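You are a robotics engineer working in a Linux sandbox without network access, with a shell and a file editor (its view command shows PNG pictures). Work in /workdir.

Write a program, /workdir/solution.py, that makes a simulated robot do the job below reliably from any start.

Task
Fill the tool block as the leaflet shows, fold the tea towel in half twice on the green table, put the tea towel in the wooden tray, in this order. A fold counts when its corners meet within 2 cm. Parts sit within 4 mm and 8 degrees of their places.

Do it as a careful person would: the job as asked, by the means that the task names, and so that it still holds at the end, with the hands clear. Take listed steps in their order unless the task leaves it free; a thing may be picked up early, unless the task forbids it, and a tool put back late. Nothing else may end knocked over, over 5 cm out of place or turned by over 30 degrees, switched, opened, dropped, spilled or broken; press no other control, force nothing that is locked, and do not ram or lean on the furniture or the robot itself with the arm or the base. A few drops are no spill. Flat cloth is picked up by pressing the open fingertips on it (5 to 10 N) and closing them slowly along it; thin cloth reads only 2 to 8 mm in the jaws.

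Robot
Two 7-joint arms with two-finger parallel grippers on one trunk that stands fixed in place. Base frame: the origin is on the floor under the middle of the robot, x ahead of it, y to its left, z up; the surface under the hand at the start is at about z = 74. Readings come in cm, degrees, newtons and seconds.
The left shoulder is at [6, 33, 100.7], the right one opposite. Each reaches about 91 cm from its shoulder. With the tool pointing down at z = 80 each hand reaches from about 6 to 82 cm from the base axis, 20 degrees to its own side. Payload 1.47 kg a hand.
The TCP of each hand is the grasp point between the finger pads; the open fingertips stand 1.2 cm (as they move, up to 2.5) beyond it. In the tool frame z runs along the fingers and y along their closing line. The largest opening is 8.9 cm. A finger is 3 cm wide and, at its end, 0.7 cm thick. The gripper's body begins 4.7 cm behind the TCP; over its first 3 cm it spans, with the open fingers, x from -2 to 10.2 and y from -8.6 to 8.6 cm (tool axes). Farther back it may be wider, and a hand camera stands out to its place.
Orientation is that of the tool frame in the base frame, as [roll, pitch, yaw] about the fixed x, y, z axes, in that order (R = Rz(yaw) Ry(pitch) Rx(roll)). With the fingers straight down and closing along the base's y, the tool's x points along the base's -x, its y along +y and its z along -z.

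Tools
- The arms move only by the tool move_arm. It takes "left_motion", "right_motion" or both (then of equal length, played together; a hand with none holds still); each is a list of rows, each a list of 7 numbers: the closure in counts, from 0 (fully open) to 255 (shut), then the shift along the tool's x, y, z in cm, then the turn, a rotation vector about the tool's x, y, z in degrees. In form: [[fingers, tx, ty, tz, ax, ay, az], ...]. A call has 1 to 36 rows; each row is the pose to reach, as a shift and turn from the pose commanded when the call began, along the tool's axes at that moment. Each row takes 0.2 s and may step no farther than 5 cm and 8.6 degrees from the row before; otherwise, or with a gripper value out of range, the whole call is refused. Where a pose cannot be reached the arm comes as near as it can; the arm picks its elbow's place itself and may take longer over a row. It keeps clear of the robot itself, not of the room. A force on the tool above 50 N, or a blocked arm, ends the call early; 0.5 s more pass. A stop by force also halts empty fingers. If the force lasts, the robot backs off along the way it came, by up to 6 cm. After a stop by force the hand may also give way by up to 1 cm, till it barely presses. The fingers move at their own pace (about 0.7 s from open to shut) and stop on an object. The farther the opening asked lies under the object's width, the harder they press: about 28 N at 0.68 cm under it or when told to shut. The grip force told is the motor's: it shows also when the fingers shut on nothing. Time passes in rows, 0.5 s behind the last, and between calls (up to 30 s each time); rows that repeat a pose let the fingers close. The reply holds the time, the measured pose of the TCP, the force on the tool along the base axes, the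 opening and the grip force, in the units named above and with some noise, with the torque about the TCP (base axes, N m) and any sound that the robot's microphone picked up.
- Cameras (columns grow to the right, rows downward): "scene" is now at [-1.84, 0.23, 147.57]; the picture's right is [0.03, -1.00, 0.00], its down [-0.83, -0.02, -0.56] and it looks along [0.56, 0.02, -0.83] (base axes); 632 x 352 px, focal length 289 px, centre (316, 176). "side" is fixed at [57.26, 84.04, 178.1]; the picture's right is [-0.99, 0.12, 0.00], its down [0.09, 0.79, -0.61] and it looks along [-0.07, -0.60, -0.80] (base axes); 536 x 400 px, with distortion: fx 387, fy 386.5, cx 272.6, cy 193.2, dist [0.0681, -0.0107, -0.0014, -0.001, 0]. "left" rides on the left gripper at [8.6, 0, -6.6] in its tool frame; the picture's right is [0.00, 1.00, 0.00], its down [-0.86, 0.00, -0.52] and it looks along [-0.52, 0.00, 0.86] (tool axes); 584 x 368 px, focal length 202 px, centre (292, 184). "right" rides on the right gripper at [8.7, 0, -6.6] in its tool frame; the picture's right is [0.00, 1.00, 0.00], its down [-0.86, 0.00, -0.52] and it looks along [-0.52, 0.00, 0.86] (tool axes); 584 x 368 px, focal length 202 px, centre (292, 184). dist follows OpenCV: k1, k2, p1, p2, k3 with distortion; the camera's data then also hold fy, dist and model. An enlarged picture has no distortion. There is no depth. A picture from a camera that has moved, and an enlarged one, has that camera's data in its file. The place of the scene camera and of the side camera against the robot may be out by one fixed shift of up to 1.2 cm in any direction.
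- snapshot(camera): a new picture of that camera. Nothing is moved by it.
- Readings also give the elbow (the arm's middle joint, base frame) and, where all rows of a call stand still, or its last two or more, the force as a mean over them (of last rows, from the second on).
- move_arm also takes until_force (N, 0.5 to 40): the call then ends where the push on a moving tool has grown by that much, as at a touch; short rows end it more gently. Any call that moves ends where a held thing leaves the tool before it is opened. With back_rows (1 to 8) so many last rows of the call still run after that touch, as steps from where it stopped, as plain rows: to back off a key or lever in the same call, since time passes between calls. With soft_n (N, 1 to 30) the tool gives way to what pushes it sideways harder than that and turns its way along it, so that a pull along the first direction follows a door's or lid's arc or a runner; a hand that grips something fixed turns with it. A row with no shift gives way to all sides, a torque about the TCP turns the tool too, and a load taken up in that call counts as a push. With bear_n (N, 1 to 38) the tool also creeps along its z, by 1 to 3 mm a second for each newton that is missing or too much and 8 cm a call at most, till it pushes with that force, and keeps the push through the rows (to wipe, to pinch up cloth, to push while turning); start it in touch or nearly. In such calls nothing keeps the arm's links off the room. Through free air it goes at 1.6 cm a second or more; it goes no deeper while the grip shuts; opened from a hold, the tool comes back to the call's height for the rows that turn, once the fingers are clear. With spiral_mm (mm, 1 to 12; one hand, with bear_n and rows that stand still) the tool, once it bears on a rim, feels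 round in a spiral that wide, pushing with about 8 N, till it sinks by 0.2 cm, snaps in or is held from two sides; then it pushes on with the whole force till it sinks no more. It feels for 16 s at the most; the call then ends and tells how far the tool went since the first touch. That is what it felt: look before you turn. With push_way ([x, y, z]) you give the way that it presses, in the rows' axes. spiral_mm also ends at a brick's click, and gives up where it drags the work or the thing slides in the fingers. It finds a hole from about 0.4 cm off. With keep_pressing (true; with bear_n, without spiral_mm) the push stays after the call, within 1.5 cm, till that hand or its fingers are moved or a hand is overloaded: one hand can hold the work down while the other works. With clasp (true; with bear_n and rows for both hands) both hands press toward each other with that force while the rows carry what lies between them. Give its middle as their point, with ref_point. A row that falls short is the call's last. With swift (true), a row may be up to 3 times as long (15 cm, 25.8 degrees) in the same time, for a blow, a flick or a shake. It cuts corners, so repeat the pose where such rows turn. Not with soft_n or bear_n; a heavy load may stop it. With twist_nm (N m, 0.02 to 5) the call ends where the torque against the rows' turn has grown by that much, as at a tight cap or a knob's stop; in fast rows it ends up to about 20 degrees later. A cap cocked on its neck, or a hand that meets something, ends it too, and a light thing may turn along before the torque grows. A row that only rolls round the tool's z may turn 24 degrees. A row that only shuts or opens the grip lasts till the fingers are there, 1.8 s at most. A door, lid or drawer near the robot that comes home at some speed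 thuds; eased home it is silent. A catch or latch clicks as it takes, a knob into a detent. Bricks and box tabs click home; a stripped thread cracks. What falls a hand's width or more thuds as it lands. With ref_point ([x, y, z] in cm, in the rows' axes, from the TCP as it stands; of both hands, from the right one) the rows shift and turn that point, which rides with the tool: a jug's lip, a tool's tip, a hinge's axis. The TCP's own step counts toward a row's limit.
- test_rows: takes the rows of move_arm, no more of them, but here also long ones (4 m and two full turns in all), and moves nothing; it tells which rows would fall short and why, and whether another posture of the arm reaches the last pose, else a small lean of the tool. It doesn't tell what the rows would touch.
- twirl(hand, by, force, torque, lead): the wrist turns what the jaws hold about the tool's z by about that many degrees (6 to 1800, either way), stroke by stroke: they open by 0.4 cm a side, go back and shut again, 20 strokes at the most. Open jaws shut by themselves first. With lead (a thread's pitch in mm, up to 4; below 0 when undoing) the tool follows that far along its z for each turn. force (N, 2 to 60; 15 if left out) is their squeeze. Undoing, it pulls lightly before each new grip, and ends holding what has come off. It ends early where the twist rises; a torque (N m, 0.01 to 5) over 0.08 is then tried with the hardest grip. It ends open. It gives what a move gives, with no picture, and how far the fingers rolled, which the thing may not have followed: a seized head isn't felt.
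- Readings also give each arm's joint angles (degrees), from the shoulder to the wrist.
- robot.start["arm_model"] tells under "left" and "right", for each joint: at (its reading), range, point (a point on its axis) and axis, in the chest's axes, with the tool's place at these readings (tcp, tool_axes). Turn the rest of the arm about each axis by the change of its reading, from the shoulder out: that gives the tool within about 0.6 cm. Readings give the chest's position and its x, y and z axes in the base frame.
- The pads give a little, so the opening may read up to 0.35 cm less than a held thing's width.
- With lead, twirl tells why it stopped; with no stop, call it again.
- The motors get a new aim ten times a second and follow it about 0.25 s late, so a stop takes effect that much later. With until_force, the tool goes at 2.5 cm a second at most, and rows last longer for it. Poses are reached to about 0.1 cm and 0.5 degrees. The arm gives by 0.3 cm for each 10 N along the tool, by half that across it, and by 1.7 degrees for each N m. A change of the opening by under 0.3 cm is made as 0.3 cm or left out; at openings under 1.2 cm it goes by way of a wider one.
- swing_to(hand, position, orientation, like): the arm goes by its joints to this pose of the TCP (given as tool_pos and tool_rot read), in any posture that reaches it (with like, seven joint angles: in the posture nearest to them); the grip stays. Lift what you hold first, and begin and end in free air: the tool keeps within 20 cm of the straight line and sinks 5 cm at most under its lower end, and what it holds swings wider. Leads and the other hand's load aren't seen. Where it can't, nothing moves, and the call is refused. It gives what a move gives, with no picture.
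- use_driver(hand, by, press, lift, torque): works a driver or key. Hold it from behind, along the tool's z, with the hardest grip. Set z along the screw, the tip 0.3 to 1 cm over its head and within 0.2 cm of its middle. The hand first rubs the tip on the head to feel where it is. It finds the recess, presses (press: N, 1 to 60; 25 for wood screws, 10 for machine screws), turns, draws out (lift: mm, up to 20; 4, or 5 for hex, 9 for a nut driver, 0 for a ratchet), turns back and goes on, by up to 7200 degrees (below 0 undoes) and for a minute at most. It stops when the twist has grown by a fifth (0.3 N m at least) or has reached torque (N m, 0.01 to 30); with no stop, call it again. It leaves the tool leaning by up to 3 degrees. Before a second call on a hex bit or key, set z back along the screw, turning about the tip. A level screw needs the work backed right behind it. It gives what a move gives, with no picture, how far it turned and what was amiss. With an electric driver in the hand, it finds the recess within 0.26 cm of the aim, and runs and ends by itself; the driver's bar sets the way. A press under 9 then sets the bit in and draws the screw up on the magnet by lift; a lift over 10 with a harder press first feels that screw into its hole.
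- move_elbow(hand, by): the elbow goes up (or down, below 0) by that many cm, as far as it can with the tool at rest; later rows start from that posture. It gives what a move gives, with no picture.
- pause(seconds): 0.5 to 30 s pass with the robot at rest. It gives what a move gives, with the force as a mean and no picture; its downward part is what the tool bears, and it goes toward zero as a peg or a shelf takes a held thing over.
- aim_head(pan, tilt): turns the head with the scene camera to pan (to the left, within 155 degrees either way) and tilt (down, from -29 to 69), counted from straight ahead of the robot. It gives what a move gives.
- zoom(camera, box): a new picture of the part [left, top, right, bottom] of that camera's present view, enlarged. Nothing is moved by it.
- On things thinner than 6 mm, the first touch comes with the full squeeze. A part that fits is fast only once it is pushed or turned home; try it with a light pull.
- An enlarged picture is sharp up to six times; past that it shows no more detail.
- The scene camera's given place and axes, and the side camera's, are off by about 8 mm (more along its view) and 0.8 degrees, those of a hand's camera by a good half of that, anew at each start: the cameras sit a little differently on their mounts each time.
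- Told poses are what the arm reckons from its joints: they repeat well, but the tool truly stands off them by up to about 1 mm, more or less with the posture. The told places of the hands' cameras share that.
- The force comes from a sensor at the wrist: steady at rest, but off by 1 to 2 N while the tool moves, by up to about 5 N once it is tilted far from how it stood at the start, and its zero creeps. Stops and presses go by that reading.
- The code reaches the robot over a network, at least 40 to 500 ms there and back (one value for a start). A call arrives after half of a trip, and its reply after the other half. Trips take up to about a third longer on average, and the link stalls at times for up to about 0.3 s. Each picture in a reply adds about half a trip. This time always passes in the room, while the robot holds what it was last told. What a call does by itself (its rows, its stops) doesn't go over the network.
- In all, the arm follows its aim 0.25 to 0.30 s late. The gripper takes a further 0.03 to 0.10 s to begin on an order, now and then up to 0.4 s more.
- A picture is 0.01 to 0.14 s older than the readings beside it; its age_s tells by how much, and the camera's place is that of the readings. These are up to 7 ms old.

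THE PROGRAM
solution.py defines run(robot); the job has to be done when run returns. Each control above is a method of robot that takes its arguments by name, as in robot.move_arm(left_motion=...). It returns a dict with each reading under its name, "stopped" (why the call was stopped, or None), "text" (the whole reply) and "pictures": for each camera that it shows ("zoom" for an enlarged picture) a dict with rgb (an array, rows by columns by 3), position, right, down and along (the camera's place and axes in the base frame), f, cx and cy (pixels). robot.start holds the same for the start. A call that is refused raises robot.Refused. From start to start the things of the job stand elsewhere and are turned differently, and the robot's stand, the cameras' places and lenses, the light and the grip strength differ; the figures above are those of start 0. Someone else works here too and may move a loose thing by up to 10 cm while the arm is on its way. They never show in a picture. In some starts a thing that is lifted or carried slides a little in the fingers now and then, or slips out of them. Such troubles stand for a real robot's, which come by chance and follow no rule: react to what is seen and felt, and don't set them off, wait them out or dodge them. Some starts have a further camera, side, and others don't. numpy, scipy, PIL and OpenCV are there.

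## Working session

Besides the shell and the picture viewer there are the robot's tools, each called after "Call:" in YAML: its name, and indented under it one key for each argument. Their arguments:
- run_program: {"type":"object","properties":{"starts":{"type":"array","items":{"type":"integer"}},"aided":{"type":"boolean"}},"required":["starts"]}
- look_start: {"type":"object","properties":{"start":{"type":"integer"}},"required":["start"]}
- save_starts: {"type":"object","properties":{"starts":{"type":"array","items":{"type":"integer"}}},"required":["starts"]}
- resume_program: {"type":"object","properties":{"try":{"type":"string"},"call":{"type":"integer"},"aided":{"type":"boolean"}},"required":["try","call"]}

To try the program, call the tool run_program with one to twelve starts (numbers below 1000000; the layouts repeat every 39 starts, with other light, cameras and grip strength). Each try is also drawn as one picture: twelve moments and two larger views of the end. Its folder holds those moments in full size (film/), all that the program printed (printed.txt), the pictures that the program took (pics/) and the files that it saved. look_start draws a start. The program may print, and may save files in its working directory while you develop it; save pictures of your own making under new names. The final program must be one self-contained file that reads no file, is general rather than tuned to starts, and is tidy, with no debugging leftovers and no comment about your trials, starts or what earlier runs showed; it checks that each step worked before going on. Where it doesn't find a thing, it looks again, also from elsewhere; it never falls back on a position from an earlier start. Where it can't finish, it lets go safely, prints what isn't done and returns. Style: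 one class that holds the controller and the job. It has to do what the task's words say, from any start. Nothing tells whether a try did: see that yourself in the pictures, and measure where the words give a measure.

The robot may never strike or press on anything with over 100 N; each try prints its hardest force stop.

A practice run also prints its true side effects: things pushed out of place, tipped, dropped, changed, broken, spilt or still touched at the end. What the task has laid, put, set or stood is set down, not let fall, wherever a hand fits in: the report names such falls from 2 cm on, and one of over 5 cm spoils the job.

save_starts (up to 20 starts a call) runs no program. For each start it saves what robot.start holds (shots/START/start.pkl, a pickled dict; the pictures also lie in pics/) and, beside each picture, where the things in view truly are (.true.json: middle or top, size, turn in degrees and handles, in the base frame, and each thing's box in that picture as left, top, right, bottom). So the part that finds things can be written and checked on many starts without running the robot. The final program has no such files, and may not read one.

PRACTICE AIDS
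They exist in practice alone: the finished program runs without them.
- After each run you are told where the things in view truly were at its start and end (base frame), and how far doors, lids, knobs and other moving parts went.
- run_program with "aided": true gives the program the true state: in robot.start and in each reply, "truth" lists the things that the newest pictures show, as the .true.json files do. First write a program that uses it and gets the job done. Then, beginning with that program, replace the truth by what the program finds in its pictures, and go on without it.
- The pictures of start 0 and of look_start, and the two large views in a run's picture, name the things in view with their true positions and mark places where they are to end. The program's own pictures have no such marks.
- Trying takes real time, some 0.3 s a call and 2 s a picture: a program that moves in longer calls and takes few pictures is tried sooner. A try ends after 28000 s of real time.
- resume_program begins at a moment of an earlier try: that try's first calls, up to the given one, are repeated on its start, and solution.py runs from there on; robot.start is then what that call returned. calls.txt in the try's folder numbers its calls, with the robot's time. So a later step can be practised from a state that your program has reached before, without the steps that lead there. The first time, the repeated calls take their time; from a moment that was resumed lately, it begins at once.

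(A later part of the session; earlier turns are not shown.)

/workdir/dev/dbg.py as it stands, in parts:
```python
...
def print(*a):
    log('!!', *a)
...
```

```bash
cd /workdir && sed -n 1,330p src/e_job.py
```

```text
# -------------------------------------------------------------------------------------- the job

class Job:
    """The controller of both arms, what they have seen on the table, and the steps of the job.

    A step that finds that it didn't work raises RuntimeError; the job then looks and tries anew.
    """

    def __init__(self, robot):
        self.robot, self.reading = robot, robot.start
        self.arms = {hand: arm_chain(robot.start, hand) for hand in HANDS}
        self.opening = {hand: self.width(hand) for hand in HANDS}
        self.lens = {hand: (robot.start["pictures"][hand]["position"] - self.pose(hand)[0]) @ self.pose(hand)[1]
                     for hand in HANDS}
        self.mount = {hand: np.zeros(6) for hand in HANDS}
        self.balance = dict.fromkeys(HANDS)
        self.load = dict.fromkeys(HANDS)
        self.seen = {}
        self.seated = set()
        self.failures = dict.fromkeys(KIND, 0)

    # ---------------------------------------------------------------------- readings and motion

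    def pose(self, hand):
        axes = Rotation.from_euler("xyz", self.reading[f"{hand}_tool_rot"], degrees=True).as_matrix()
        return np.array(self.reading[f"{hand}_tool_pos"]), axes

    def joints(self, hand):
        return np.radians([self.reading[f"{hand}_joint angles"]])

    def width(self, hand):
        return self.reading[f"{hand}_width"]

    def send(self, paths, **options):
        """One call of move_arm, with a row for each pose of the hands' paths."""
        motions = {}
        for hand, path in paths.items():
            position, axes = self.pose(hand)
            openings = np.broadcast_to(self.opening[hand], len(path))
            motions[f"{hand}_motion"] = [
                [round(255 * (1 - min(opening / FULL_OPENING, 1))), *((p - position) @ axes).tolist(),
                 *np.degrees(turn_between(axes, r) @ axes).tolist()] for (p, r), opening in zip(path, openings)]
            self.opening[hand] = float(openings[-1])
        self.reading = self.robot.move_arm(**motions, **options)
        return self.reading["stopped"]

    def move(self, hand, poses, step=4.0, **options):
        """Goes through the poses in straight lines; gives the reason if it was stopped."""
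        path = [self.pose(hand)]
        for pose in poses:
            if norm(pose[0] - path[-1][0]) > 0.02 or norm(turn_between(path[-1][1], pose[1])) > 0.002:
                path += between(path[-1], pose, step, 6.5) + [pose]
        for first in range(1, len(path), 22):
            rows = path[first:first + 22]
            if self.send({hand: rows + rows[-1:]}, **options):
                return self.reading["stopped"]
        return None

    def go(self, hand, poses, step=4.0, **options):
        """A move that has to get there."""
        stopped = self.move(hand, poses, step, **options)
        position, axes = self.pose(hand)
        if stopped or norm(position - poses[-1][0]) > 0.7 or norm(turn_between(axes, poses[-1][1])) > 0.05:
            raise RuntimeError(f"the {hand} hand didn't get through ({stopped or 'it fell short'})")

    def set_opening(self, hand, opening):
        if abs(opening - self.opening[hand]) > 0.01:
            self.opening[hand] = opening
            self.send({hand: [self.pose(hand)]})

    def obstacles(self, hand, without=()):
        """What this hand has to keep clear of."""
        bodies = [solid((60, 0, TABLE - 20), np.eye(3), (200, 200, 20), -0.3)]
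        if "near edge" in self.seen:
            bodies.append(solid((self.where("near edge") + TABLE_SIZE[0] + 20, 0, 120), np.eye(3), (20, 200, 80)))
        if "right edge" in self.seen:
            bodies.append(solid((60, self.where("right edge") - 20, 120), np.eye(3), (200, 20, 80), 1.0))
        for name, size, margin in (("block", BLOCK_SIZE, 0.0), ("tray", TRAY_SIZE, 1.0)):
            if name in self.seen and name not in without:
                pose = self.where(name)
                bodies.append(solid(place(pose, Z * size[2] / 2), turn(Z, pose[2]), size / 2, margin))
        if "leaflet" in self.seen:
            pose, (depth, width, height) = self.where("leaflet"), LEAFLET_SIZE
            for side in (-1, 1):
                axes = turn(Z, pose[2]) @ turn(Y, -side * np.degrees(np.arctan2(depth / 2, height)))
                half = (0.1, width / 2 + 0.7, np.hypot(depth / 2, height) / 2)
                bodies.append(solid(place(pose, (side * depth / 4, 0, height / 2)), axes, half, 0.7))
        for colour in KIND.keys() - set(without):
            if colour in self.seated:
                bodies += part_solids(colour, self.seat(colour), turn(Z, self.where("block")[2]))
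            elif colour in self.seen:
                foot, axis = self.where(colour)
                bodies += part_solids(colour, foot, frame_along(axis), 0.1)
        if "other arm" in without:
            return bodies
        other = OTHER[hand]
        position, axes = self.pose(other)
        bodies.append(solid(position + axes @ (3, 0, -8), axes, (8, 8.6, 10.5), 2.0))
        links = link_points(self.arms[other], self.joints(other))[0]
        return bodies + [solid(point, np.eye(3), (0, 0, 0), LINK_RADIUS + 2) for point in links[2:]]

    def path_is_safe(self, hand, path, bodies):
        """Whether the arm's links stay clear along a joint path, or at least come little nearer."""
        links = link_points(self.arms[hand], path)
        needed = min(LINK_RADIUS, clearance(links[:1], bodies, LINK_RADIUS) - 0.3)
        return clearance(links, bodies, LINK_RADIUS) >= needed

    def good_postures(self, hand, poses, bodies):
        """Joint angles at the first pose from which the arm can follow the others, best first."""
        arm = self.arms[hand]

        def merit(path):
            return ease(arm, path) - 2 * abs(path[0] - self.joints(hand)).max()

        for path in sorted(postures(arm, poses), key=merit, reverse=True):
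            if clearance(link_points(arm, path), bodies, LINK_RADIUS + 1) > LINK_RADIUS + 0.7:
                yield path[0]

    def can_follow(self, hand, poses, without=()):
        bodies = self.obstacles(hand, [*without, "other arm"])
        return next(self.good_postures(hand, poses, bodies), None) is not None

    def route_to(self, hand, goal, then, bodies):
        """A clear route to the goal that lets the arm go on through then, and the ease of it all."""
        start = self.pose(hand)
        for route in islice(free_routes(start, goal, self.width(hand), bodies, self.load[hand]), 6):
            for path in follow(self.arms[hand], self.joints(hand), [start, *route]):
                for onward in follow(self.arms[hand], path[-1:], [goal, *then]):
                    if self.path_is_safe(hand, np.vstack([path, onward]), bodies):
                        return route, ease(self.arms[hand], onward)
        return None, -np.inf

    def travel(self, hand, goal, then=()):
        """Takes the hand to the goal through free air, in a posture that can go on through then."""
        bodies = self.obstacles(hand)
        route, merit = self.route_to(hand, goal, then, bodies)
        if route and merit < 45 and not self.load[hand]:
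            best = max((ease(self.arms[hand], path) for path in postures(self.arms[hand], [goal, *then])), default=0)
            wanting = merit < best - 15
        else:
            wanting = route is None
        if wanting:
            self.change_posture(hand, goal, then, bodies)
            route = self.route_to(hand, goal, then, bodies)[0]
        if route is None:
            raise RuntimeError(f"the {hand} hand has no clear way")
        self.go(hand, route, 3.0 if self.load[hand] else 4.5)

    def change_posture(self, hand, goal, then, bodies):
        """Swings the arm, high above the table, into a posture that suits the goal, if it can."""
        start, rest = self.pose(hand), perch(goal)
        for spot in (perch(start), shifted(start, max(TABLE + 24 - start[0][2], 0) * Z)):
            route = self.route_to(hand, spot, (), bodies)[0]
            if route:
                self.go(hand, route, 4.5)
                break
        else:
            return
        for route in islice(free_routes(rest, goal, self.width(hand), bodies, self.load[hand]), 4):
            for posture in self.good_postures(hand, [rest, *route, *then], bodies):
                line = np.linspace(self.joints(hand)[0], posture, 25)
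                poses = list(zip(*forward(self.arms[hand], line)[:2]))
                if self.path_is_safe(hand, line, bodies) and hand_clearance(poses, self.width(hand), bodies, self.load[hand]) > 2:
                    self.swing(hand, rest, posture)
                    return

    def swing(self, hand, pose, posture):
        angles = Rotation.from_matrix(pose[1]).as_euler("xyz", degrees=True)
        self.reading = self.robot.swing_to(hand=hand, position=pose[0].tolist(), orientation=angles.tolist(),
                                           like=np.degrees(posture).tolist())
        if self.reading["stopped"]:
            raise RuntimeError(f"the {hand} arm was stopped in its swing ({self.reading['stopped']})")

    def park(self, hand):
        side = self.arms[hand].side
        spot = np.array([34.0, 36.0 * side, TABLE + 30])
        if norm(self.pose(hand)[0] - spot) > 1:
            self.travel(hand, (spot, hand_axes(30 * side)))

    # ----------------------------------------------------------------------------------- looking

    def eye(self, hand):
        position, axes = self.pose(hand)
        return position + axes @ self.lens[hand]

    def calibrate(self, hand):
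        """Finds how the hand's camera really sits, from the open fingers in its picture."""
        self.set_opening(hand, FULL_OPENING)
        for box in ([117, 130, 467, 350], [92, 110, 492, 362], [0, 0, 584, 368]):
            raw = self.robot.zoom(camera=hand, box=box)["pictures"]["zoom"]
            pic = develop(raw, self.eye(hand), np.zeros(6), self.balance[hand])
            mount = fit_mount(pic, self.pose(hand), self.width(hand))
            if mount is not None:
                self.mount[hand] = mount
                return True
        return False

    def picture(self, hand, raw=None):
        """A picture of the hand's camera, with the robot and the leaflet marked as not free."""
        raw = raw or self.robot.snapshot(camera=hand)["pictures"][hand]
        pic = develop(raw, self.eye(hand), self.mount[hand], self.balance[hand])
        self.balance[hand] = pic.balance
        for seen_hand in HANDS:
            position, axes = self.pose(seen_hand)
            pieces = hand_pieces(round(self.width(seen_hand), 1))
            for piece in pieces[:-3] if seen_hand == hand else pieces:
                pic.free *= 1 - silhouette(pic, position + piece @ axes.T, 0.1 if seen_hand == hand else 1.0)
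        links = link_points(self.arms[OTHER[hand]], self.joints(OTHER[hand]))[0]
        for ends in zip(links, links[1:]):
            pic.free *= 1 - silhouette(pic, np.array(ends), LINK_RADIUS)
        return pic

    def where(self, name):
        return self.seen[name].place

    def seat(self, colour):
        """Where the part's foot stands when it is home in its hole."""
        return place(self.where("block"), HOLES[colour] - KIND[colour].hole_depth * Z)

    def remember(self, name, found, doubt, moved=False):
        """Keeps a sighting, unless an earlier one, still believed, was much surer."""
        if found is not None and (moved or name not in self.seen or doubt < 1.3 * self.seen[name].doubt):
            self.seen[name] = Record(place=found, doubt=doubt)

    def without_parts(self, pic, hand):
        """The picture with the seated parts and the hand's load marked as not free."""
        clouds = [part_points(colour, self.seat(colour), Z) for colour in self.seated]
        if self.load[hand]:
            (position, axes), load = self.pose(hand), self.load[hand]
            clouds.append(position + part_points(load.colour, load.foot, load.axis) @ axes.T)
        return covered(pic, clouds, 0.1)

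    def note_block(self, pic, hand):
        """Finds the block where it was, else anywhere in the picture; tells whether it did."""
        pose, moved = None, False
        if "block" in self.seen:
            pose = fit_block(self.without_parts(pic, hand), self.where("block"))
        if pose is None:
            pose = search_block(pic, partial(self.before_leaflet, pic))
            pose = None if pose is None else fit_block(pic, pose)
            moved = pose is not None and "block" in self.seen and norm((pose - self.where("block"))[:2]) > 2
        if pose is None:
            return False
        self.remember("block", pose, max(norm(place(pose, Z) - pic.origin), 28), moved)
        return True

    def before_leaflet(self, pic, points):
        """Which points on the table the leaflet doesn't hide in this picture."""
        points = np.asarray(points)[..., :2]
        if "leaflet" not in self.seen or not points.size:
            return np.ones(points.shape[:-1], bool)
        pose = self.where("leaflet")
        hidden = silhouette(pic, place(pose, leaflet_points()), 0.5).astype(np.float32)
        pixels = project(pic, np.concatenate([points, np.full_like(points[..., :1], TABLE + 2)], axis=-1))
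        return (sample(hidden, pixels) < 0.5) | ((points - pose[:2]) @ turn(Z, pose[2])[:2, 0] < -LEAFLET_SIZE[0] / 2)

    def open_table(self, points, margin=0.5, towel=True):
        """Which points lie on the table, clear of the block, the tray, the leaflet and the towel."""
        points = np.asarray(points)
        good = np.ones(points.shape[:-1], bool)
        for axis, name in enumerate(("near edge", "right edge")):
            if name in self.seen:
                good &= abs(points[..., axis] - self.where(name) - TABLE_SIZE[axis] / 2) < TABLE_SIZE[axis] / 2 - margin + 2
        sizes = {"block": BLOCK_SIZE, "tray": TRAY_SIZE, "leaflet": LEAFLET_SIZE, "towel": TOWEL_SIZE}
        for name in sizes.keys() & self.seen.keys() - (set() if towel else {"towel"}):
            good &= ~within_footprint(self.where(name)[:3], sizes[name], points, margin)
        return good

    def note_furniture(self, pic, hand):
        for name, edge in zip(("near edge", "right edge"), find_table(pic)):
            if edge is not None and (name not in self.seen or edge < self.where(name)):
                self.remember(name, edge, 1)
        if "near edge" in self.seen:
            pose, score = find_leaflet(pic, self.where("near edge"))
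            self.remember("leaflet", pose, 1.5 / max(score, 0.01) ** 3, score > 0.65)
        self.note_block(pic, hand)
        tray = find_tray(pic, self.where("block") if "block" in self.seen else None)
        if tray is not None:
            self.remember("tray", tray, norm(place(tray, Z) - pic.origin))
        self.remember("towel", *find_towel(pic, lambda p: self.before_leaflet(pic, p) & self.open_table(p, 0, False)))

    def note_parts(self, pic, expected=None, anywhere=False):
        """Takes over what the picture shows of the loose parts; gives the colours that it found."""
        def allowed(points):
            return self.open_table(points, -0.3, towel=not anywhere) & self.before_leaflet(pic, points)

        held = {load.colour for load in self.load.values() if load}
        loose = [colour for colour in KIND if colour not in self.seated | held]
        found = {colour: find_tool(pic, colour, allowed) for colour in loose if colour in TOOLS}
        ground = np.ones_like(pic.free) if anywhere else colour_map(pic, "green")
        found.update({colour: (foot, Z) for colour, foot in find_vials(pic, loose, allowed, ground).items()})
        for colour in loose:
            if colour in self.seen and shows_bare_table(pic, colour, *self.where(colour)):
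                del self.seen[colour]
            if found.get(colour):
                self.remember(colour, found[colour], max(norm(found[colour][0] - pic.origin), 25))
        return {colour for colour in found if found[colour] and self.where(colour) is found[colour]}

    def missing(self):
        held = {load.colour for load in self.load.values() if load}
        wanted = ["near edge", "right edge", "leaflet", "block", "tray", "towel", *KIND]
        return [name for name in wanted if name not in self.seen.keys() | self.seated | held]

    def survey(self, least=0):
        """Looks from one place after another, so many at the least, till nothing is missing."""
        for count, (hand, x, y, height, yaw) in enumerate(VIEWPOINTS):
            if count >= least and not self.missing():
                return
            goal = np.array([x, y, TABLE + height]), hand_axes(yaw)
            if self.load[hand]:
                continue
            if abs(self.pose(OTHER[hand])[0][1] - y) < 36:
                self.park(OTHER[hand])
            self.set_opening(hand, 0.0)
            try:
                self.travel(hand, goal)
            except RuntimeError as trouble:
                print(f"Leaving out a viewpoint: {trouble}.")
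            pic = self.picture(hand)
            self.note_furniture(pic, hand)
            self.note_parts(pic, anywhere=count >= 6)

    # ------------------------------------------------------------------------- planning for parts

    def ways_to_hole(self, load):
        """Ways to seat the load: the hand's poses above the hole, at home, drawn back and off."""
        lean, row = upright_lean(load), wrap(self.where("block")[2] - 90, 180)
        bodies = self.obstacles("left", [load.colour, "other arm"])
```

```bash
cd /workdir && sed -n 331,800p src/e_job.py; cat src/z_tail.py dev/dbg.py dev/rec.py dev/lg.sh dev/build.py
```

```text
        opening = 2 * KIND[load.colour].radius + KIND[load.colour].release
        if not -25 < lean < 60:
            return
        for aside in (0, 180) if load.colour in FLAT_HEADS else (0, -10, 10, -20, 20, 180):
            home = pose_for(load, self.seat(load.colour), row + aside, lean)
            way = [shifted(home, (KIND[load.colour].hole_depth + 4.5) * Z), home, shifted(home, -6 * home[1][:, 2])]
            if (hand_clearance(way[:2], 2 * KIND[load.colour].radius, bodies) > 0.05
                    and hand_clearance(way[1:], opening, bodies) > -0.1):
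                yield way + [(way[-1][0] - 4 * X + 3 * Z, hand_axes(row + aside, min(lean, 10)))]

    def ways_aside(self, hand, load, origin):
        """Ways to set the load down on a free spot from which the left hand takes it easily."""
        kind, bodies = KIND[load.colour], self.obstacles(hand, [load.colour, "other arm"])
        spots = np.c_[GRID[::8, ::8].reshape(-1, 2), np.full(GRID[::8, ::8].size // 2, TABLE)]
        reach = np.linalg.norm((spots - self.arms["left"].points[0])[:, :2], axis=1)
        spots = spots[self.open_table(spots, 3.5) & (reach > 28) & (reach < 69) & (np.linalg.norm(spots - origin, axis=1) > 4)]
        room = np.min([distance_to(body, spots + 2 * Z) for body in bodies[1:]], axis=0)
        cost = np.linalg.norm(spots - origin, axis=1) - 4 * np.minimum(room, 7)
        for spot in spots[np.argsort(cost)][room[np.argsort(cost)] > 3.5][:60:3]:
            if kind is VIAL:
                foot, axis, lean = spot, Z, upright_lean(load)
                yaws = heading(spot - self.arms[hand].points[0]) + np.array([0, -30, 30, -70, 70])
            else:
                foot, axis = spot + Z * kind.radius - 6 * Y, Y
                lean = wrap(upright_lean(load) - 90, 180)
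                yaws = [90 - heading(hand_axes(0, lean) @ load.axis)]
                if not self.open_table([foot, foot + kind.length * axis], 1.5).all():
                    continue
            if next(self.takings("left", load.colour, foot, axis, self.ways_to_hole), None) is None:
                continue
            for yaw in yaws:
                home = pose_for(load, foot, yaw, lean)
                way = [shifted(home, 3 * Z), home, shifted(home, kind.hover * Z)]
                if hand_clearance(way, 2 * kind.radius + 1.5, bodies[1:]) > 0.6:
                    yield way

    def takings(self, hand, colour, foot, axis, ways):
        """Grasps of a part, roomiest first, each with the poses that go on through one of ways(load)."""
        kind, bodies, shoulder = KIND[colour], self.obstacles(hand, [colour, "other arm"]), self.arms[hand].points[0]
        grasps, onward = [], {}
        for yaw, lean in grasp_angles(colour, axis, heading(foot - shoulder)):
            pose = grasp_pose(colour, foot, axis, yaw, lean)
            if norm(pose[0] - 24.7 * pose[1][:, 2] - shoulder) < 72:
                grasps.append((yaw, lean, pose))
        for spare, needed in ((1.9, 0.7), (1.3, 0.3), (0.8, 0.0)):
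            for yaw, lean, pose in grasps:
                hover, opening = shifted(pose, kind.hover * Z), 2 * kind.radius + spare
                if lean in onward and not onward[lean] or hand_clearance([hover, pose], opening, bodies[1:]) < needed:
                    continue
                load = load_of(colour, pose, foot, axis)
                if lean not in onward:
                    onward[lean] = list(islice(ways(load), 3))
                for way in onward[lean]:
                    yield Record(hand=hand, colour=colour, yaw=yaw, lean=lean, opening=opening, load=load,
                                 poses=[hover, pose, shifted(pose, LIFT * Z)], way=way)

    def plan(self, colour, aside=False):
        """A way to take the part and seat it, or else to set it aside; None if there is none."""
        foot, axis = self.where(colour)
        hands = sorted(HANDS, key=lambda hand: norm(foot - self.arms[hand].points[0]) - 12 * (hand == "left"))
        for hand in hands if aside else ["left"]:
            bodies = self.obstacles(hand, [colour, "other arm"])
            ways = partial(self.ways_aside, hand, origin=foot) if aside else self.ways_to_hole
            for plan in islice(self.takings(hand, colour, foot, axis, ways), 40):
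                if not self.can_follow(hand, plan.poses + plan.way, [colour]):
                    continue
                for route in islice(free_routes(plan.poses[-1], plan.way[0], 2 * KIND[colour].radius, bodies, plan.load), 2):
                    if self.can_follow(hand, plan.poses + route + plan.way, [colour]):
                        plan.poses, plan.aside = plan.poses + route + plan.way, aside
                        return plan
        return None

    # -------------------------------------------------------------------------- filling the block

    def make_room(self, hand, poses):
        """Parks the other hand if it is anywhere near these poses."""
        other = self.pose(OTHER[hand])[0]
        if min(norm((pose[0] - other)[:2]) for pose in dense([self.pose(hand), *poses], 5, 180)) < 42:
            self.park(OTHER[hand])

    def pick(self, plan):
        hand, colour, kind = plan.hand, plan.colour, KIND[plan.colour]
        planned_axis = self.where(colour)[1]
        self.make_room(hand, plan.poses)
        self.rise(hand)
        self.set_opening(hand, plan.opening)
        self.travel(hand, plan.poses[0], plan.poses[1:])
        if colour not in self.note_parts(self.picture(hand), colour):
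            self.seen.pop(colour, None)
            raise RuntimeError(f"the {NAMES[colour]} isn't where it was seen")
        foot, axis = self.where(colour)
        lying = axis[2] < 0.7
        yaw = plan.yaw + (wrap(heading(axis) - heading(planned_axis)) if lying else 0)
        grasp = grasp_pose(colour, foot, axis, yaw, plan.lean)
        hover = shifted(grasp, kind.hover * Z)
        if (norm(grasp[0] - plan.poses[1][0]) > 1.5 or abs(yaw - plan.yaw) > 8
                or hand_clearance([hover, grasp], plan.opening, self.obstacles(hand, [colour])[1:]) < 0):
            return
        self.go(hand, [hover])
        self.go(hand, [shifted(grasp, 0.6 * Z * lying)], 0.5, until_force=4)
        if lying:
            self.move(hand, [shifted(grasp, -0.9 * Z)], 0.15, until_force=4)
            self.move(hand, [shifted(self.pose(hand), 0.12 * Z)])
        self.set_opening(hand, 2 * kind.radius + 0.4)
        self.set_opening(hand, 0.0)
        del self.seen[colour]
        if abs(self.width(hand) - 2 * kind.radius) > 0.35:
            self.set_opening(hand, plan.opening)
            raise RuntimeError(f"the fingers didn't close on the {NAMES[colour]}")
        self.load[hand] = load_of(colour, self.pose(hand), foot, axis)
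        self.load[hand].aside = plan.aside
        self.go(hand, [shifted(self.pose(hand), LIFT * Z)], 1.0)

    def rise(self, hand):
        """Lifts a hand that is down among the things straight up."""
        if self.pose(hand)[0][2] < TABLE + 5:
            self.move(hand, [shifted(self.pose(hand), 4 * Z)], 1.0, until_force=8)

    def measure_load(self, pic, hand):
        """Finds how the part sits in the fingers now."""
        (position, axes), load = self.pose(hand), self.load[hand]
        foot, axis, share = fit_part(pic, load.colour, position + axes @ load.foot, axes @ load.axis,
                                     axes, (0.3, 0.08, 0.3, 3))
        if share > 0.4:
            load.foot, load.axis = (foot - position) @ axes, axis @ axes

    def choose_way(self, hand, ways):
        return next((way for way in islice(ways, 12) if self.can_follow(hand, way)), None)

    def insert(self, way):
        """Carries the left hand's load over its hole, aims it by sight, sets it in and lets go."""
        hand, load = "left", self.load["left"]
        colour, kind = load.colour, KIND[load.colour]
        aside = heading(way[1][1] @ Y) - 90 - self.where("block")[2]
        self.make_room(hand, way)
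        self.travel(hand, way[0], way[1:])
        for _ in range(4):
            pic = self.picture(hand)
            self.measure_load(pic, hand)
            if not self.note_block(pic, hand):
                raise RuntimeError("the block isn't in sight")
            home = pose_for(load, self.seat(colour), self.where("block")[2] + aside, upright_lean(load))
            above = shifted(home, (kind.hole_depth + 0.7) * Z)
            miss = above[0] - self.pose(hand)[0]
            if norm(miss[:2]) > 2:
                return
            self.go(hand, [shifted(above, max(-miss[2], 0) * Z), above], 1.0, until_force=5)
            if norm(miss) < 0.25:
                break
        self.move(hand, [shifted(home, -0.7 * Z)], 0.3, until_force=5)
        if self.pose(hand)[0][2] > home[0][2] + 0.6:
            self.move(hand, [shifted(above, 1.5 * Z)], 1.0)
            raise RuntimeError(f"the {NAMES[colour]} didn't go into its hole")
        self.let_go(hand, 2 * kind.radius + kind.release)
        self.move(hand, [shifted(self.pose(hand), -6 * home[1][:, 2])], 1.5)
        if not self.is_seated(self.picture(hand), colour):
            raise RuntimeError(f"the {NAMES[colour]} doesn't stand in its hole")
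        self.seated.add(colour)

    def let_go(self, hand, opening):
        self.set_opening(hand, opening)
        self.load[hand] = None

    def is_seated(self, pic, colour):
        seat = self.seat(colour)
        foot, axis, share = fit_part(pic, colour, seat, Z, hand_axes(self.where("block")[2] - 90), (0.2, 0.2, 0.5, 1))
        return share > 0.3 and norm(foot - seat) < 0.7

    def set_aside(self, hand, way):
        load = self.load[hand]
        kind = KIND[load.colour]
        self.make_room(hand, way)
        self.travel(hand, way[0], way[1:])
        self.measure_load(self.picture(hand), hand)
        self.move(hand, [shifted(way[1], -0.8 * Z)], 0.3, until_force=4)
        position, axes = self.pose(hand)
        self.let_go(hand, 2 * kind.radius + 1.5)
        self.remember(load.colour, (position + axes @ load.foot, axes @ load.axis), 40)
        self.go(hand, [shifted((position, axes), kind.hover * Z)], 1.5)

    def deliver(self, hand):
        """Seats the load; where that can't be done from this grasp, sets it down for another."""
        load = self.load[hand]
        way = None if load.aside else self.choose_way(hand, self.ways_to_hole(load))
        if way:
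            return self.insert(way)
        position, axes = self.pose(hand)
        way = self.choose_way(hand, self.ways_aside(hand, load, position + axes @ load.foot))
        if way is None:
            raise RuntimeError(f"there is no free spot for the {NAMES[load.colour]}")
        return self.set_aside(hand, way)

    def next_plan(self):
        """The plan for the next part, or for one that stands in its way."""
        due = [colour for colour in (TOOLS if TOOLS.keys() - self.seated else VIALS) if colour in self.seen]
        due.sort(key=lambda colour: norm(self.where(colour)[0] - self.seat("yellow")))
        near = [colour for colour in KIND if colour in self.seen and colour not in due
                and any(norm(self.where(colour)[0] - self.where(other)[0]) < 12 for other in due)]
        for aside, colours in ((False, due), (True, due + near)):
            for colour in colours:
                plan = self.plan(colour, aside)
                if plan:
                    return plan
        raise RuntimeError("no part that is due can be taken")

    def fill_block(self):
        troubles = 0
        for _ in range(150):
            if len(self.seated) == len(KIND):
                return
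            try:
                carrying = [hand for hand in HANDS if self.load[hand]]
                if carrying:
                    self.deliver(carrying[0])
                else:
                    self.survey()
                    self.pick(self.next_plan())
            except (RuntimeError, self.robot.Refused) as trouble:
                print(f"Trying again: {trouble}.")
                troubles += 1
                if troubles > 20:
                    break
                self.check_loads()
        raise RuntimeError("the block isn't filled")

    def check_loads(self):
        for hand, load in self.load.items():
            if load and self.width(hand) < 2 * KIND[load.colour].radius - 0.6:
                self.load[hand] = None

    def look_round(self):
        for hand in HANDS:
            self.calibrate(hand)
        pictures = {hand: self.picture(hand, self.robot.start["pictures"][hand]) for hand in HANDS}
        for hand, pic in pictures.items():
            self.note_furniture(pic, hand)
        for pic in pictures.values():
            self.note_parts(pic)
        self.survey(4)

    def run(self):
        self.look_round()
        self.fill_block()


def run(robot):
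    Job(robot).run()
# ---- development wrapper: logs to log.txt, compares with the truth in aided runs
import time, traceback, pickle, builtins
np.set_printoptions(precision=2, suppress=True, linewidth=220)
LOG = open('log.txt', 'w')
def log(*a):
    builtins.print(*a, file=LOG, flush=True)
def print(*a):
    log('!!', *a)
LEN = dict(red=15.2, blue=14.2, yellow=14.2, purple=14.8, pink=15.0)
TNAME = {c: ('little ' + n if c in TOOLS else n) for c, n in NAMES.items()}
class Spy:
    def __init__(s, robot):
        s.r, s.start, s.Refused, s.n, s.T, s.t, s.npic, s.recs = robot, robot.start, robot.Refused, 0, {}, 0, 0, []
        s.take(robot.start)
    def take(s, r):
        for t in r.get('truth') or []:
            k = t['name'] + ('_top' if 'top' in t else '')
            o = s.T.get(k)
            if o and 'centre' in t and norm(np.subtract(t['centre'], o['centre'])) > 1.5 and k not in s.busy:
                log(f'   [{s.n}] truth moved', k, o['centre'], '->', t['centre'], t.get('yaw'), t.get('tilt'))
            s.T[k] = t
    busy = ()
    def __getattr__(s, name):
        def call(**kw):
            s.n += 1
            r = getattr(s.r, name)(**kw)
            s.t = r.get('time_s', s.t); s.take(r)
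            if r.get('pictures'): s.npic += 1
            if r.get('stopped') and not ('until_force' in kw and 'touch' in r['stopped'].lower()): log(f'   [{s.n}] stopped:', r['stopped'][:160])
            i = r['text'].lower().find('sound')
            if i >= 0: log(f'   [{s.n}]', r['text'][i:i + 100].replace('\n', ' '))
            return r
        return call
class Dev(Job):
    def say(s, *a): log(f'[{s.robot.n} p{s.robot.npic} t{s.robot.t:.0f}]', *a)
    def tr(s, colour): return s.robot.T.get(TNAME[colour])
    def err(s, colour, foot, axis):
        t = s.tr(colour)
        if not t: return ''
        return f"err {foot + axis * LEN.get(colour, 6) / 2 - t['centre']} yaw {t['yaw']} tilt {t['tilt']}"
    def picture(s, hand, raw=None):
        raw = raw or s.robot.snapshot(camera=hand)['pictures'][hand]
        s.robot.recs.append(dict(n=s.robot.n, hand=hand, raw={**raw, 'rgb': cv2.imencode('.png', raw['rgb'])[1]}, reading={k: v for k, v in s.reading.items() if k not in ('pictures', 'text', 'truth', 'arm_model')},
                                 truth=dict(s.robot.T), mount=s.mount[hand], load=pickle.dumps(s.load), seen=pickle.dumps(s.seen), seated=set(s.seated)))
        return super().picture(hand, raw)
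    def look_round(s):
        super().look_round()
        s.say('mounts', s.mount['left'], s.mount['right'], 'missing', s.missing())
        for c in KIND:
            if c in s.seen and s.tr(c) and norm((s.where(c)[0] + s.where(c)[1] * LEN.get(c, 6) / 2 - s.tr(c)['centre'])) > 0.6: s.say('survey', c, s.err(c, *s.where(c)))
    def pick(s, plan):
        s.robot.busy = ()
        s.say('pick', plan.colour, plan.hand, 'aside' * plan.aside, f'yaw {plan.yaw:.0f} lean {plan.lean} open {plan.opening:.1f}')
        super().pick(plan)
        s.robot.busy = (TNAME[plan.colour],)
    def note_parts(s, pic, expected=None, **k):
        r = super().note_parts(pic, expected, **k)
        if expected in r: s.say(' hover', s.err(expected, *s.where(expected)))
        return r
    def measure_load(s, pic, hand):
        L = s.load[hand]; f, a = L.foot, upright_lean(L)
        super().measure_load(pic, hand)
        p, R = s.pose(hand)
        s.say(' load', L.foot - f, f'{upright_lean(L) - a:.1f}', s.err(L.colour, p + R @ L.foot, R @ L.axis))
    def note_block(s, pic, hand):
        r = super().note_block(pic, hand); t = s.robot.T.get('tool block')
        if s.load[hand]: s.say(' block', r, s.where('block') - [*t['centre'][:2], t['yaw'], 0] if t else s.where('block'))
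        return r
    def let_go(s, hand, opening):
        L = s.load[hand]; p, R = s.pose(hand)
        if L: s.say(' let go at', p + R @ L.foot - (s.seat(L.colour) if not L.aside else 0))
        super().let_go(hand, opening)
    def is_seated(s, pic, colour):
        r = super().is_seated(pic, colour); t = s.robot.T.get('tool block')
        s.say(' seated', r, s.err(colour, s.seat(colour), Z), f"dyaw {wrap(s.tr(colour)['yaw'] - t['yaw'], 180):.0f}" if t and colour in TOOLS else '')
        return r
    def swing(s, hand, pose, posture):
        super().swing(hand, pose, posture); s.say(' swing', hand, np.degrees(s.joints(hand)[0] - posture).round())
def run(robot):
    job = Dev(Spy(robot)); t0 = time.time()
    try:
        MAIN(job)
    except Exception:
        log(traceback.format_exc())
    job.say('END', f'real {time.time() - t0:.0f}', 'cpu', round(time.process_time()))
    pickle.dump(job.robot.recs, open('recs.pkl', 'wb'))
def MAIN(job): job.run()
import sys,pickle
sys.path.insert(0,'/workdir/dev'); from build import source
exec(source())
np.set_printoptions(precision=2,suppress=True,linewidth=200)
LEN = dict(red=15.2, blue=14.2, yellow=14.2, purple=14.8, pink=15.0)
TNAME = {c: ('little ' + n if c in TOOLS else n) for c, n in NAMES.items()}
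def recs(d):
    R=pickle.load(open(f'runs/{d}/recs.pkl','rb')); return {(r['n'] if r['n']>2 else (r['n'],r['hand'])):r for r in R}
def job(d,r):
    i=int(d.split('start')[1])%39
    j=Job(Record(start=pickle.load(open(f'shots/{i}/start.pkl','rb')))); j.reading=r['reading']; j.mount[r['hand']]=r['mount']
    j.load=pickle.loads(r['load']); j.seen=pickle.loads(r['seen']); j.seated=r['seated']
    for k,v in r.get('extra',{}).items(): setattr(j,k,pickle.loads(v))
    raw={**r['raw'],'rgb':cv2.imdecode(r['raw']['rgb'],1)}; pic=j.picture(r['hand'],raw); pic.raw=raw['rgb']
    return j,pic
def true_part(r,c):
    t=r['truth'][TNAME[c]]
    if t['tilt']>45:
        u=turn(Z,t['yaw']-90)@X; return t['centre']-u*LEN.get(c,6)/2+Z*.05*(c in TOOLS),u
    return t['centre']-Z*LEN.get(c,6)/2,Z
def crop(pic,centre,half,k,marks=()):
    u,v=np.round(centre).astype(int); M=np.array([[k,0,k*(half-u)],[0,k,k*(half-v)]],float)
    im=cv2.warpAffine(pic.raw,M,(2*half*k,2*half*k),flags=cv2.INTER_CUBIC)
    for pts,col in marks:
        for p in project(pic,pts): cv2.circle(im,tuple(np.round((M@[*p,1])*16).astype(int)),16,col,-1,cv2.LINE_AA,4)
    return im
def show(ims,cols=3):
    h=max(i.shape[0] for i in ims); w=max(i.shape[1] for i in ims)
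    ims=[cv2.copyMakeBorder(i,0,h-i.shape[0],0,w-i.shape[1],0) for i in ims]; ims+=[0*ims[0]]*(-len(ims)%cols)
    cv2.imwrite('view/a.png',np.vstack([np.hstack(ims[i:i+cols]) for i in range(0,len(ims),cols)])[...,::-1])
#!/bin/bash
# compact log view: lg.sh dir [from-call] [to-call]
grep -v -e t-shirt -e 'as much as was asked' $1/log.txt | awk -v a=${2:-0} -v b=${3:-99999} '{ if (match($0,/\[[0-9]+/)==1 || match($0,/^   \[[0-9]+/)==1) { s=$0; sub(/^ *\[/,"",s); n=s+0 } if (n>=a && n<=b) print }' | sed -E 's/ +/ /g; s/\[ /[/g; s/ \]/]/g; s/ p[0-9]+ t[0-9]+\]/]/; s/truth moved/TM/; s/little //; s/([ \[-])0\./\1./g'
import sys,glob,os
os.chdir('/workdir')
def source(): return ''.join(open(f).read() for f in sorted(glob.glob('src/*.py')))
if __name__=='__main__':
    s=source()
    for extra in sys.argv[1:]: s+='\n\n'+(open(extra).read() if extra.endswith('.py') else extra)
    open('solution.py','w').write(s); compile(s,'solution.py','exec'); print(len(s.splitlines()),'lines')
```

View /workdir/start0/pics/000_scene.png

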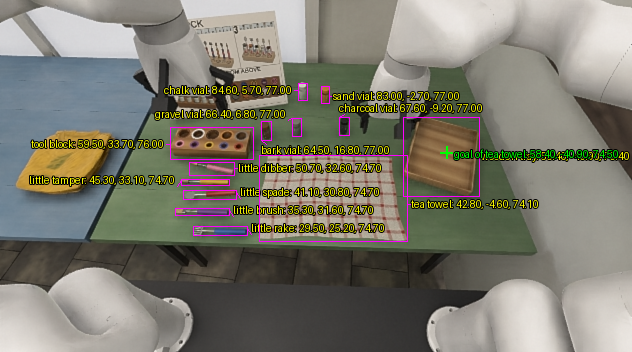

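View /workdir/start0/pics/000_side.png

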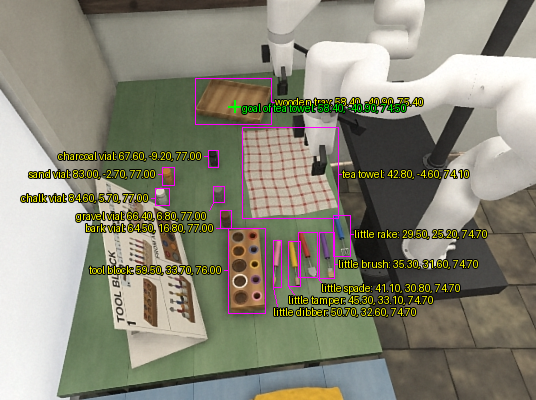

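```bash
cd /workdir && ls runs runs/010_start0 && cat dev/mock.py && head -c 1500 runs/010_start0/calls.txt
```

```text
runs:
003_start0
004_start0
005_start0
006_start0
007_start0
007_start1
008_start0
009_start0
010_start0
010_start1

runs/010_start0:
calls.txt
film
film.png
log.txt
pics
printed.txt
recs.pkl
solution.py
# kinematic stand-in for the robot with perception replaced by the truth: checks the planner only
import signal,sys,pickle,time,traceback
sys.path.insert(0,'dev'); from build import source
exec(source())
np.set_printoptions(precision=1,suppress=True,linewidth=200)
T=pickle.load(open('dev/truth.pkl','rb'))
LEN={'spade':15.2,'rake':14.2,'tamper':14.2,'brush':14.8,'dibber':15.0}
class Mock:
    class Refused(Exception): pass
    def __init__(s,i):
        s.start=pickle.load(open(f'shots/{i}/start.pkl','rb')); s.A={h:arm_chain(s.start,h) for h in HANDS}
        s.q={h:np.radians([s.start[h+'_joint angles']]) for h in HANDS}; s.w={h:8.88 for h in HANDS}; s.t=0; s.swings=0; s.hold={}
    def read(s):
        r={'stopped':None}
        for h in HANDS:
            p,R,*_=forward(s.A[h],s.q[h]); r[h+'_tool_pos']=p[0]; r[h+'_tool_rot']=Rotation.from_matrix(R[0]).as_euler('xyz',degrees=True)
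            r[h+'_joint angles']=np.degrees(s.q[h][0]); r[h+'_width']=s.w[h]
        return r
    def move_arm(s,until_force=None,**kw):
        for h in HANDS:
            rows=kw.get(h+'_motion')
            if not rows: continue
            assert len(rows)<=36
            p,R,*_=forward(s.A[h],s.q[h]); p,R=p[0],R[0]; last=np.zeros(6)
            for r in rows:
                d=np.array(r[1:])-last; last=np.array(r[1:]); assert norm(d[:3])<=5 and norm(d[3:])<=8.6,(d,)
                P=(p+R@r[1:4],R@Rotation.from_rotvec(r[4:],degrees=True).as_matrix())
                if until_force and s.floor is not None and P[0][2]<s.floor: P=(P[0]*[1,1,0]+Z*s.floor,P[1])
                s.q[h],ok=inverse(s.A[h],s.q[h],P,5); s.t+=.2; s.low=min(s.low,ease(s.A[h],s.q[h]))
                s.w[h]=max(8.9*(1-r[0]/255),s.hold.get(h,0))
        s.t+=.6; return s.read()
    floor=None; low=99
    def swing_to(s,hand,position,orientation,like):
        s.q[hand]=np.radians([like]); s.t+=4; s.swings+=1; return s.read()
class J(Job):
    def note_parts(s,*a,**k): return set(KIND)
    def picture(s,*a): return None
    def note_furniture(s,*a): pass
    def note_block(s,*a): return True
    def measure_load(s,*a): pass
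    def is_seated(s,*a): return True
    def calibrate(s,*a): pass
    def pick(s,plan):
        s.robot.floor=plan.poses[1][0][2]-.12; s.robot.hold[plan.hand]=2*KIND[plan.colour].radius
        s.log.append(f"{plan.colour[:3]}{'*'+plan.hand[0] if plan.aside else ''}{plan.lean if plan.lean not in(0,-47) else ''}{'!' if plan.opening-2*KIND[plan.colour].radius<1 else ''}"); super().pick(plan)
    def insert(s,way): s.robot.floor=way[1][0][2]; super().insert(way)
    def set_aside(s,h,way): s.robot.floor=way[1][0][2]; super().set_aside(h,way)
    def let_go(s,h,o): s.robot.hold[h]=0; super().let_go(h,o)
def setup(i):
    j=J(Mock(i)); t=T[i]; j.log=[]; tb=t['green table_top']['top']
    j.remember('near edge',tb[0]-39,1); j.remember('right edge',tb[1]-59,1)
    B=t['tool block']; j.remember('block',np.array([*B['centre'][:2],B['yaw'],0]),1)
    W=t['wooden tray_top']; j.remember('tray',np.array([*W['top'][:2],W['yaw']+90]),1)
    j.remember('towel',bounding_box(np.array(t['tea towel']['corners'])[:,:2])[0],1)
    if 'tool block leaflet' in t: L=t['tool block leaflet']; lf=np.array([*L['centre'][:2],L['yaw']+90])
    else:
        s=j.robot.start; pic=Job.picture(j,'left',s['pictures']['left']); lf=find_leaflet(pic,tb[0]-39)[0]
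        if lf is None: lf=find_leaflet(Job.picture(j,'right',s['pictures']['right']),tb[0]-39)[0]
    j.remember('leaflet',lf,1)
    for c,n in TOOLS.items():
        q=t['little '+n]; u=turn(Z,q['yaw']-90)@X; f=q['centre']-u*LEN[n]/2; f[2]=74.75; j.remember(c,(f,u),1)
    for c,n in VIALS.items(): j.remember(c,(np.r_[t[n]['centre'][:2],74],Z),1)
    return j
def boom(*a): raise TimeoutError
signal.signal(signal.SIGALRM,boom)
import itertools,collections,builtins
msgs=collections.Counter()
if __name__=='__main__':
  def print(*a,**k):
    if len(a)==1: msgs[a[0][14:]]+=1
    else: builtins.print(*a,**k)
  for i in map(int,sys.argv[1:]):
    j=setup(i); t0=time.time(); signal.alarm(90); msgs.clear()
    try: j.survey(4); j.fill_block(); res='ok'
    except Exception as e: res='FAIL '+(str(e) if isinstance(e,RuntimeError) else repr(e)+' '+'>'.join(f.name for f in traceback.extract_tb(e.__traceback__)))
    print(i,res,f'sim {j.robot.t:.0f} cpu {time.time()-t0:.0f} sw {j.robot.swings} ease {j.robot.low:.0f}',' '.join(k for k,_ in itertools.groupby(j.log))[:200],dict(msgs),flush=True)
1 0.9 s move_arm
2 1.2 s zoom
3 2.6 s move_arm
4 2.8 s zoom
5 7.1 s move_arm
6 9.4 s move_arm
7 9.6 s snapshot
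8 12.5 s move_arm
9 14.1 s move_arm
10 15.8 s swing_to
11 17.3 s move_arm
12 17.5 s snapshot
13 21.5 s move_arm
14 21.8 s snapshot
15 26.0 s move_arm
16 28.6 s move_arm
17 28.9 s snapshot
18 31.4 s move_arm
19 33.2 s move_arm
20 35.9 s swing_to
21 38.7 s move_arm
22 39.0 s snapshot
23 41.0 s move_arm
24 44.1 s move_arm
25 46.6 s move_arm
26 48.0 s move_arm
27 49.2 s move_arm
28 50.4 s move_arm
29 52.1 s move_arm
30 57.3 s move_arm
31 57.5 s snapshot
32 61.0 s move_arm
33 61.2 s snapshot
34 63.3 s move_arm
35 65.2 s move_arm
36 67.0 s move_arm
37 72.5 s move_arm
38 72.8 s snapshot
39 76.3 s move_arm
40 77.5 s move_arm
41 79.5 s move_arm
42 81.5 s move_arm
43 83.3 s move_arm
44 83.5 s snapshot
45 85.5 s move_arm
46 88.5 s move_arm
47 91.1 s move_arm
48 92.7 s move_arm
49 93.9 s move_arm
50 95.1 s move_arm
51 97.0 s move_arm
52 102.5 s move_arm
53 102.8 s snapshot
54 106.3 s move_arm
55 106.6 s snapshot
56 108.4 s move_arm
57 112.5 s move_arm
58 113.7 s move_arm
59 115.8 s move_arm
60 116.1 s snapshot
61 117.8 s move_arm
62 123.3 s move_arm
63 123.5 s snapshot
64 125.9 s move_arm
65 128.9 s move_arm
66 131.4 s move_arm
67 132.8 s move_arm
68 134.0 s move_arm
69 135.2 s move_arm
70 137.0 s move_arm
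71 142.7 s move_arm
72 143.0 s snapshot
73 146.4 s move_arm
74 146.7 s snapshot
75 148.9 s move_arm
76 149.2 s snapshot
77 151.2 s move_arm
78 155.2 s move_arm
79 156.5 s move
```

```bash
cd /workdir && python - <<'E'
import pickle,numpy as np
T=pickle.load(open('dev/truth.pkl','rb'))
print(T[0]['tea towel']); print(T[0]['wooden tray_top']); print(T[0].get('wooden tray'))
for i in range(39):
    t=T[i]; c=np.array(t['tea towel']['own_corners']); W=t['wooden tray_top']; B=t['tool block']; tb=t['green table_top']['top']
    print(i,'NR',c[0][:2],'FL',c[2][:2],'tray',W['top'][:2],W['yaw'],'blk',B['centre'][:2],round(B['yaw']),'edge',round(tb[0]-39,1),round(tb[1]-59,1))
E
cat dev/mont.py
```

```text
{'name': 'tea towel', 'centre': [42.8, -4.6, 74.1], 'corners': [[28.1, 14.7, 74.1], [28.8, -25.6, 74.1], [56.9, -24.7, 74.1], [56.2, 15.5, 74.1]], 'top_z': 74.3, 'own_corners': [[28.8, -25.6, 74.1], [56.9, -24.7, 74.1], [56.2, 15.5, 74.1], [28.1, 14.7, 74.1]], 'lies_open': 1.0, 'box': [0, 31, 261, 184]}
{'name': 'wooden tray', 'top': [58.4, -40.9, 74.5], 'size': [18.4, 24.4], 'yaw': 70.0}
{'name': 'wooden tray', 'centre': [58.4, -40.9, 75.4], 'size': [20.0, 26.0, 2.8], 'yaw': -110.0, 'tilt': 0, 'foot_top_z': [74.0, 76.8], 'box': [0, 137, 82, 241]}
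0 NR [ 28.8 -25.6] FL [56.2 15.5] tray [58.4, -40.9] 70.0 blk [59.5, 33.7] 89 edge 27.5 -59.0
1 NR [ 27.3 -21. ] FL [59.4 16.6] tray [46.1, -38.9] 99.0 blk [61.5, 37.5] -90 edge 27.5 -59.0
2 NR [ 35.9 -35. ] FL [64.1  5.6] tray [59.2, -47.8] 91.0 blk [65.3, 22.3] 103 edge 32.5 -69.0
3 NR [ 30.1 -30.5] FL [59.4  9.3] tray [57.0, -43.2] 79.0 blk [58.9, 38.8] 89 edge 27.5 -64.0
4 NR [ 23.1 -30. ] FL [50.8 10.9] tray [39.9, -47.5] 107.0 blk [54.5, 37.8] 87 edge 22.5 -64.0
5 NR [ 27.9 -28.3] FL [57.2 11.5] tray [47.3, -47.6] 70.0 blk [62.4, 28.7] -97 edge 27.5 -64.0
6 NR [ 21.8 -34.8] FL [51.1  5. ] tray [53.8, -49.8] 112.0 blk [54.6, 30.8] -99 edge 22.5 -69.0
7 NR [ 26.1 -20.4] FL [55.  19.7] tray [44.5, -36.8] 63.0 blk [56.3, 49.5] -86 edge 22.5 -54.0
8 NR [ 24.8 -23.9] FL [53.9 16.2] tray [41.0, -40.2] 105.0 blk [55.6, 32.9] -101 edge 22.5 -59.0
9 NR [ 28.5 -25.7] FL [58. 14.] tray [53.5, -39.6] 111.0 blk [60.3, 35.1] -74 edge 27.5 -59.0
10 NR [ 27.4 -34.1] FL [57.5  5.1] tray [57.1, -48.0] 105.0 blk [58.4, 25.4] -86 edge 27.5 -69.0
11 NR [ 29.5 -22.1] FL [58.1 18.2] tray [45.1, -39.1] 111.0 blk [61.7, 39.0] 101 edge 27.5 -59.0
12 NR [ 29.9 -33.8] FL [58.9  6.2] tray [51.4, -53.9] 103.0 blk [62.7, 22.2] -89 edge 27.5 -69.0
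13 NR [ 31.2 -20. ] FL [60.1 20. ] tray [46.0, -41.9] 78.0 blk [61.2, 33.7] -95 edge 27.5 -59.0
14 NR [ 29.9 -33.8] FL [58.9  6.2] tray [57.0, -52.2] 79.0 blk [61.9, 28.2] -83 edge 27.5 -69.0
15 NR [ 28.2 -25.1] FL [58.1 14.2] tray [45.6, -39.8] 92.0 blk [59.4, 31.5] -94 edge 27.5 -59.0
16 NR [ 39.9 -28.8] FL [68.9 11.2] tray [60.9, -46.4] 75.0 blk [71.8, 28.9] -93 edge 37.5 -64.0
17 NR [ 26.8 -26. ] FL [57.9 12.4] tray [48.5, -48.0] 84.0 blk [60.4, 34.0] 89 edge 27.5 -64.0
18 NR [ 21.9 -19.8] FL [52.5 18.9] tray [52.7, -34.5] 62.0 blk [57.6, 38.9] -99 edge 22.5 -54.0
19 NR [ 23.  -30.3] FL [51.9  9.8] tray [45.0, -46.7] 107.0 blk [56.0, 37.7] 77 edge 22.5 -64.0
20 NR [ 29.6 -28.2] FL [57.1 12.9] tray [52.9, -44.5] 73.0 blk [61.4, 24.6] 84 edge 27.5 -64.0
21 NR [ 29.9 -28.8] FL [58.9 11.2] tray [56.5, -43.7] 86.0 blk [58.6, 27.5] -85 edge 27.5 -64.0
22 NR [ 33.  -35.3] FL [62.5  4.3] tray [62.6, -52.3] 71.0 blk [66.4, 20.2] -100 edge 32.5 -69.0
23 NR [ 23.7 -29.8] FL [51.9 10.8] tray [47.6, -49.1] 101.0 blk [55.6, 31.7] -95 edge 22.5 -64.0
24 NR [ 29.1 -36.1] FL [58.2  3.8] tray [55.4, -55.7] 71.0 blk [61.9, 22.9] -79 edge 27.5 -74.0
25 NR [ 36.4 -16.9] FL [65.5 23.1] tray [53.9, -35.7] 104.0 blk [64.1, 45.5] 100 edge 32.5 -54.0
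26 NR [ 24.9 -38.9] FL [53.9  1.2] tray [41.6, -56.6] 75.0 blk [57.7, 21.3] -81 edge 22.5 -74.0
27 NR [ 28.7 -19.1] FL [59.2 19.9] tray [51.2, -36.1] 61.0 blk [60.2, 38.3] -94 edge 27.5 -54.0
28 NR [ 25.5 -24. ] FL [57.3 13.9] tray [47.3, -43.9] 110.0 blk [54.7, 36.4] 87 edge 22.5 -59.0
29 NR [ 29.8 -28.9] FL [58.9 11.2] tray [51.2, -45.7] 68.0 blk [59.0, 30.0] -92 edge 27.5 -64.0
30 NR [ 27.2 -18.3] FL [56.5 21.6] tray [46.6, -33.8] 88.0 blk [60.5, 49.2] -72 edge 27.5 -54.0
31 NR [ 24.5 -35.2] FL [51.1  6.5] tray [49.6, -47.1] 90.0 blk [56.7, 27.6] -86 edge 22.5 -69.0
32 NR [ 34.9 -33.8] FL [63.9  6.2] tray [50.5, -49.0] 104.0 blk [67.3, 25.0] -100 edge 32.5 -69.0
33 NR [ 24.9 -16.6] FL [54.2 23.3] tray [52.1, -38.8] 104.0 blk [56.0, 39.9] -100 edge 22.5 -54.0
34 NR [ 34.9 -28.8] FL [63.9 11.2] tray [56.7, -44.9] 93.0 blk [65.9, 32.2] 109 edge 32.5 -64.0
35 NR [ 34.9 -33.8] FL [63.9  6.2] tray [54.7, -51.2] 112.0 blk [65.0, 27.4] -86 edge 32.5 -69.0
36 NR [ 29.9 -16.4] FL [59.2 23.5] tray [49.5, -38.3] 74.0 blk [59.3, 41.0] -93 edge 27.5 -54.0
37 NR [ 22.3 -24.6] FL [52.6 14.4] tray [44.2, -42.0] 66.0 blk [56.5, 33.4] -82 edge 22.5 -59.0
38 NR [ 27.1 -26.3] FL [57.3 12.9] tray [48.7, -48.8] 70.0 blk [60.8, 29.8] -94 edge 27.5 -64.0
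import sys,cv2,numpy as np
def mont(files,out,cols=2,size=None,label=True):
    ims=[cv2.imread(f) for f in files]
    if size is None: size=ims[0].shape[1::-1]
    ims=[cv2.resize(i,size,interpolation=cv2.INTER_AREA if i.shape[1]>size[0] else cv2.INTER_CUBIC) for i in ims]
    if label:
        for f,i in zip(files,ims): cv2.putText(i,f.split('/')[-1][:-4],(3,14),0,0.45,(0,0,255),1)
    while len(ims)%cols: ims.append(np.zeros_like(ims[0]))
    cv2.imwrite(out,np.vstack([np.hstack(ims[k:k+cols]) for k in range(0,len(ims),cols)]))
if __name__=='__main__':
    a=sys.argv
    size=None
    c=a[2].split(':')
    if len(c)>1: size=(int(c[1]),int(c[2]))
    mont(a[3:],a[1],int(c[0]),size)
```

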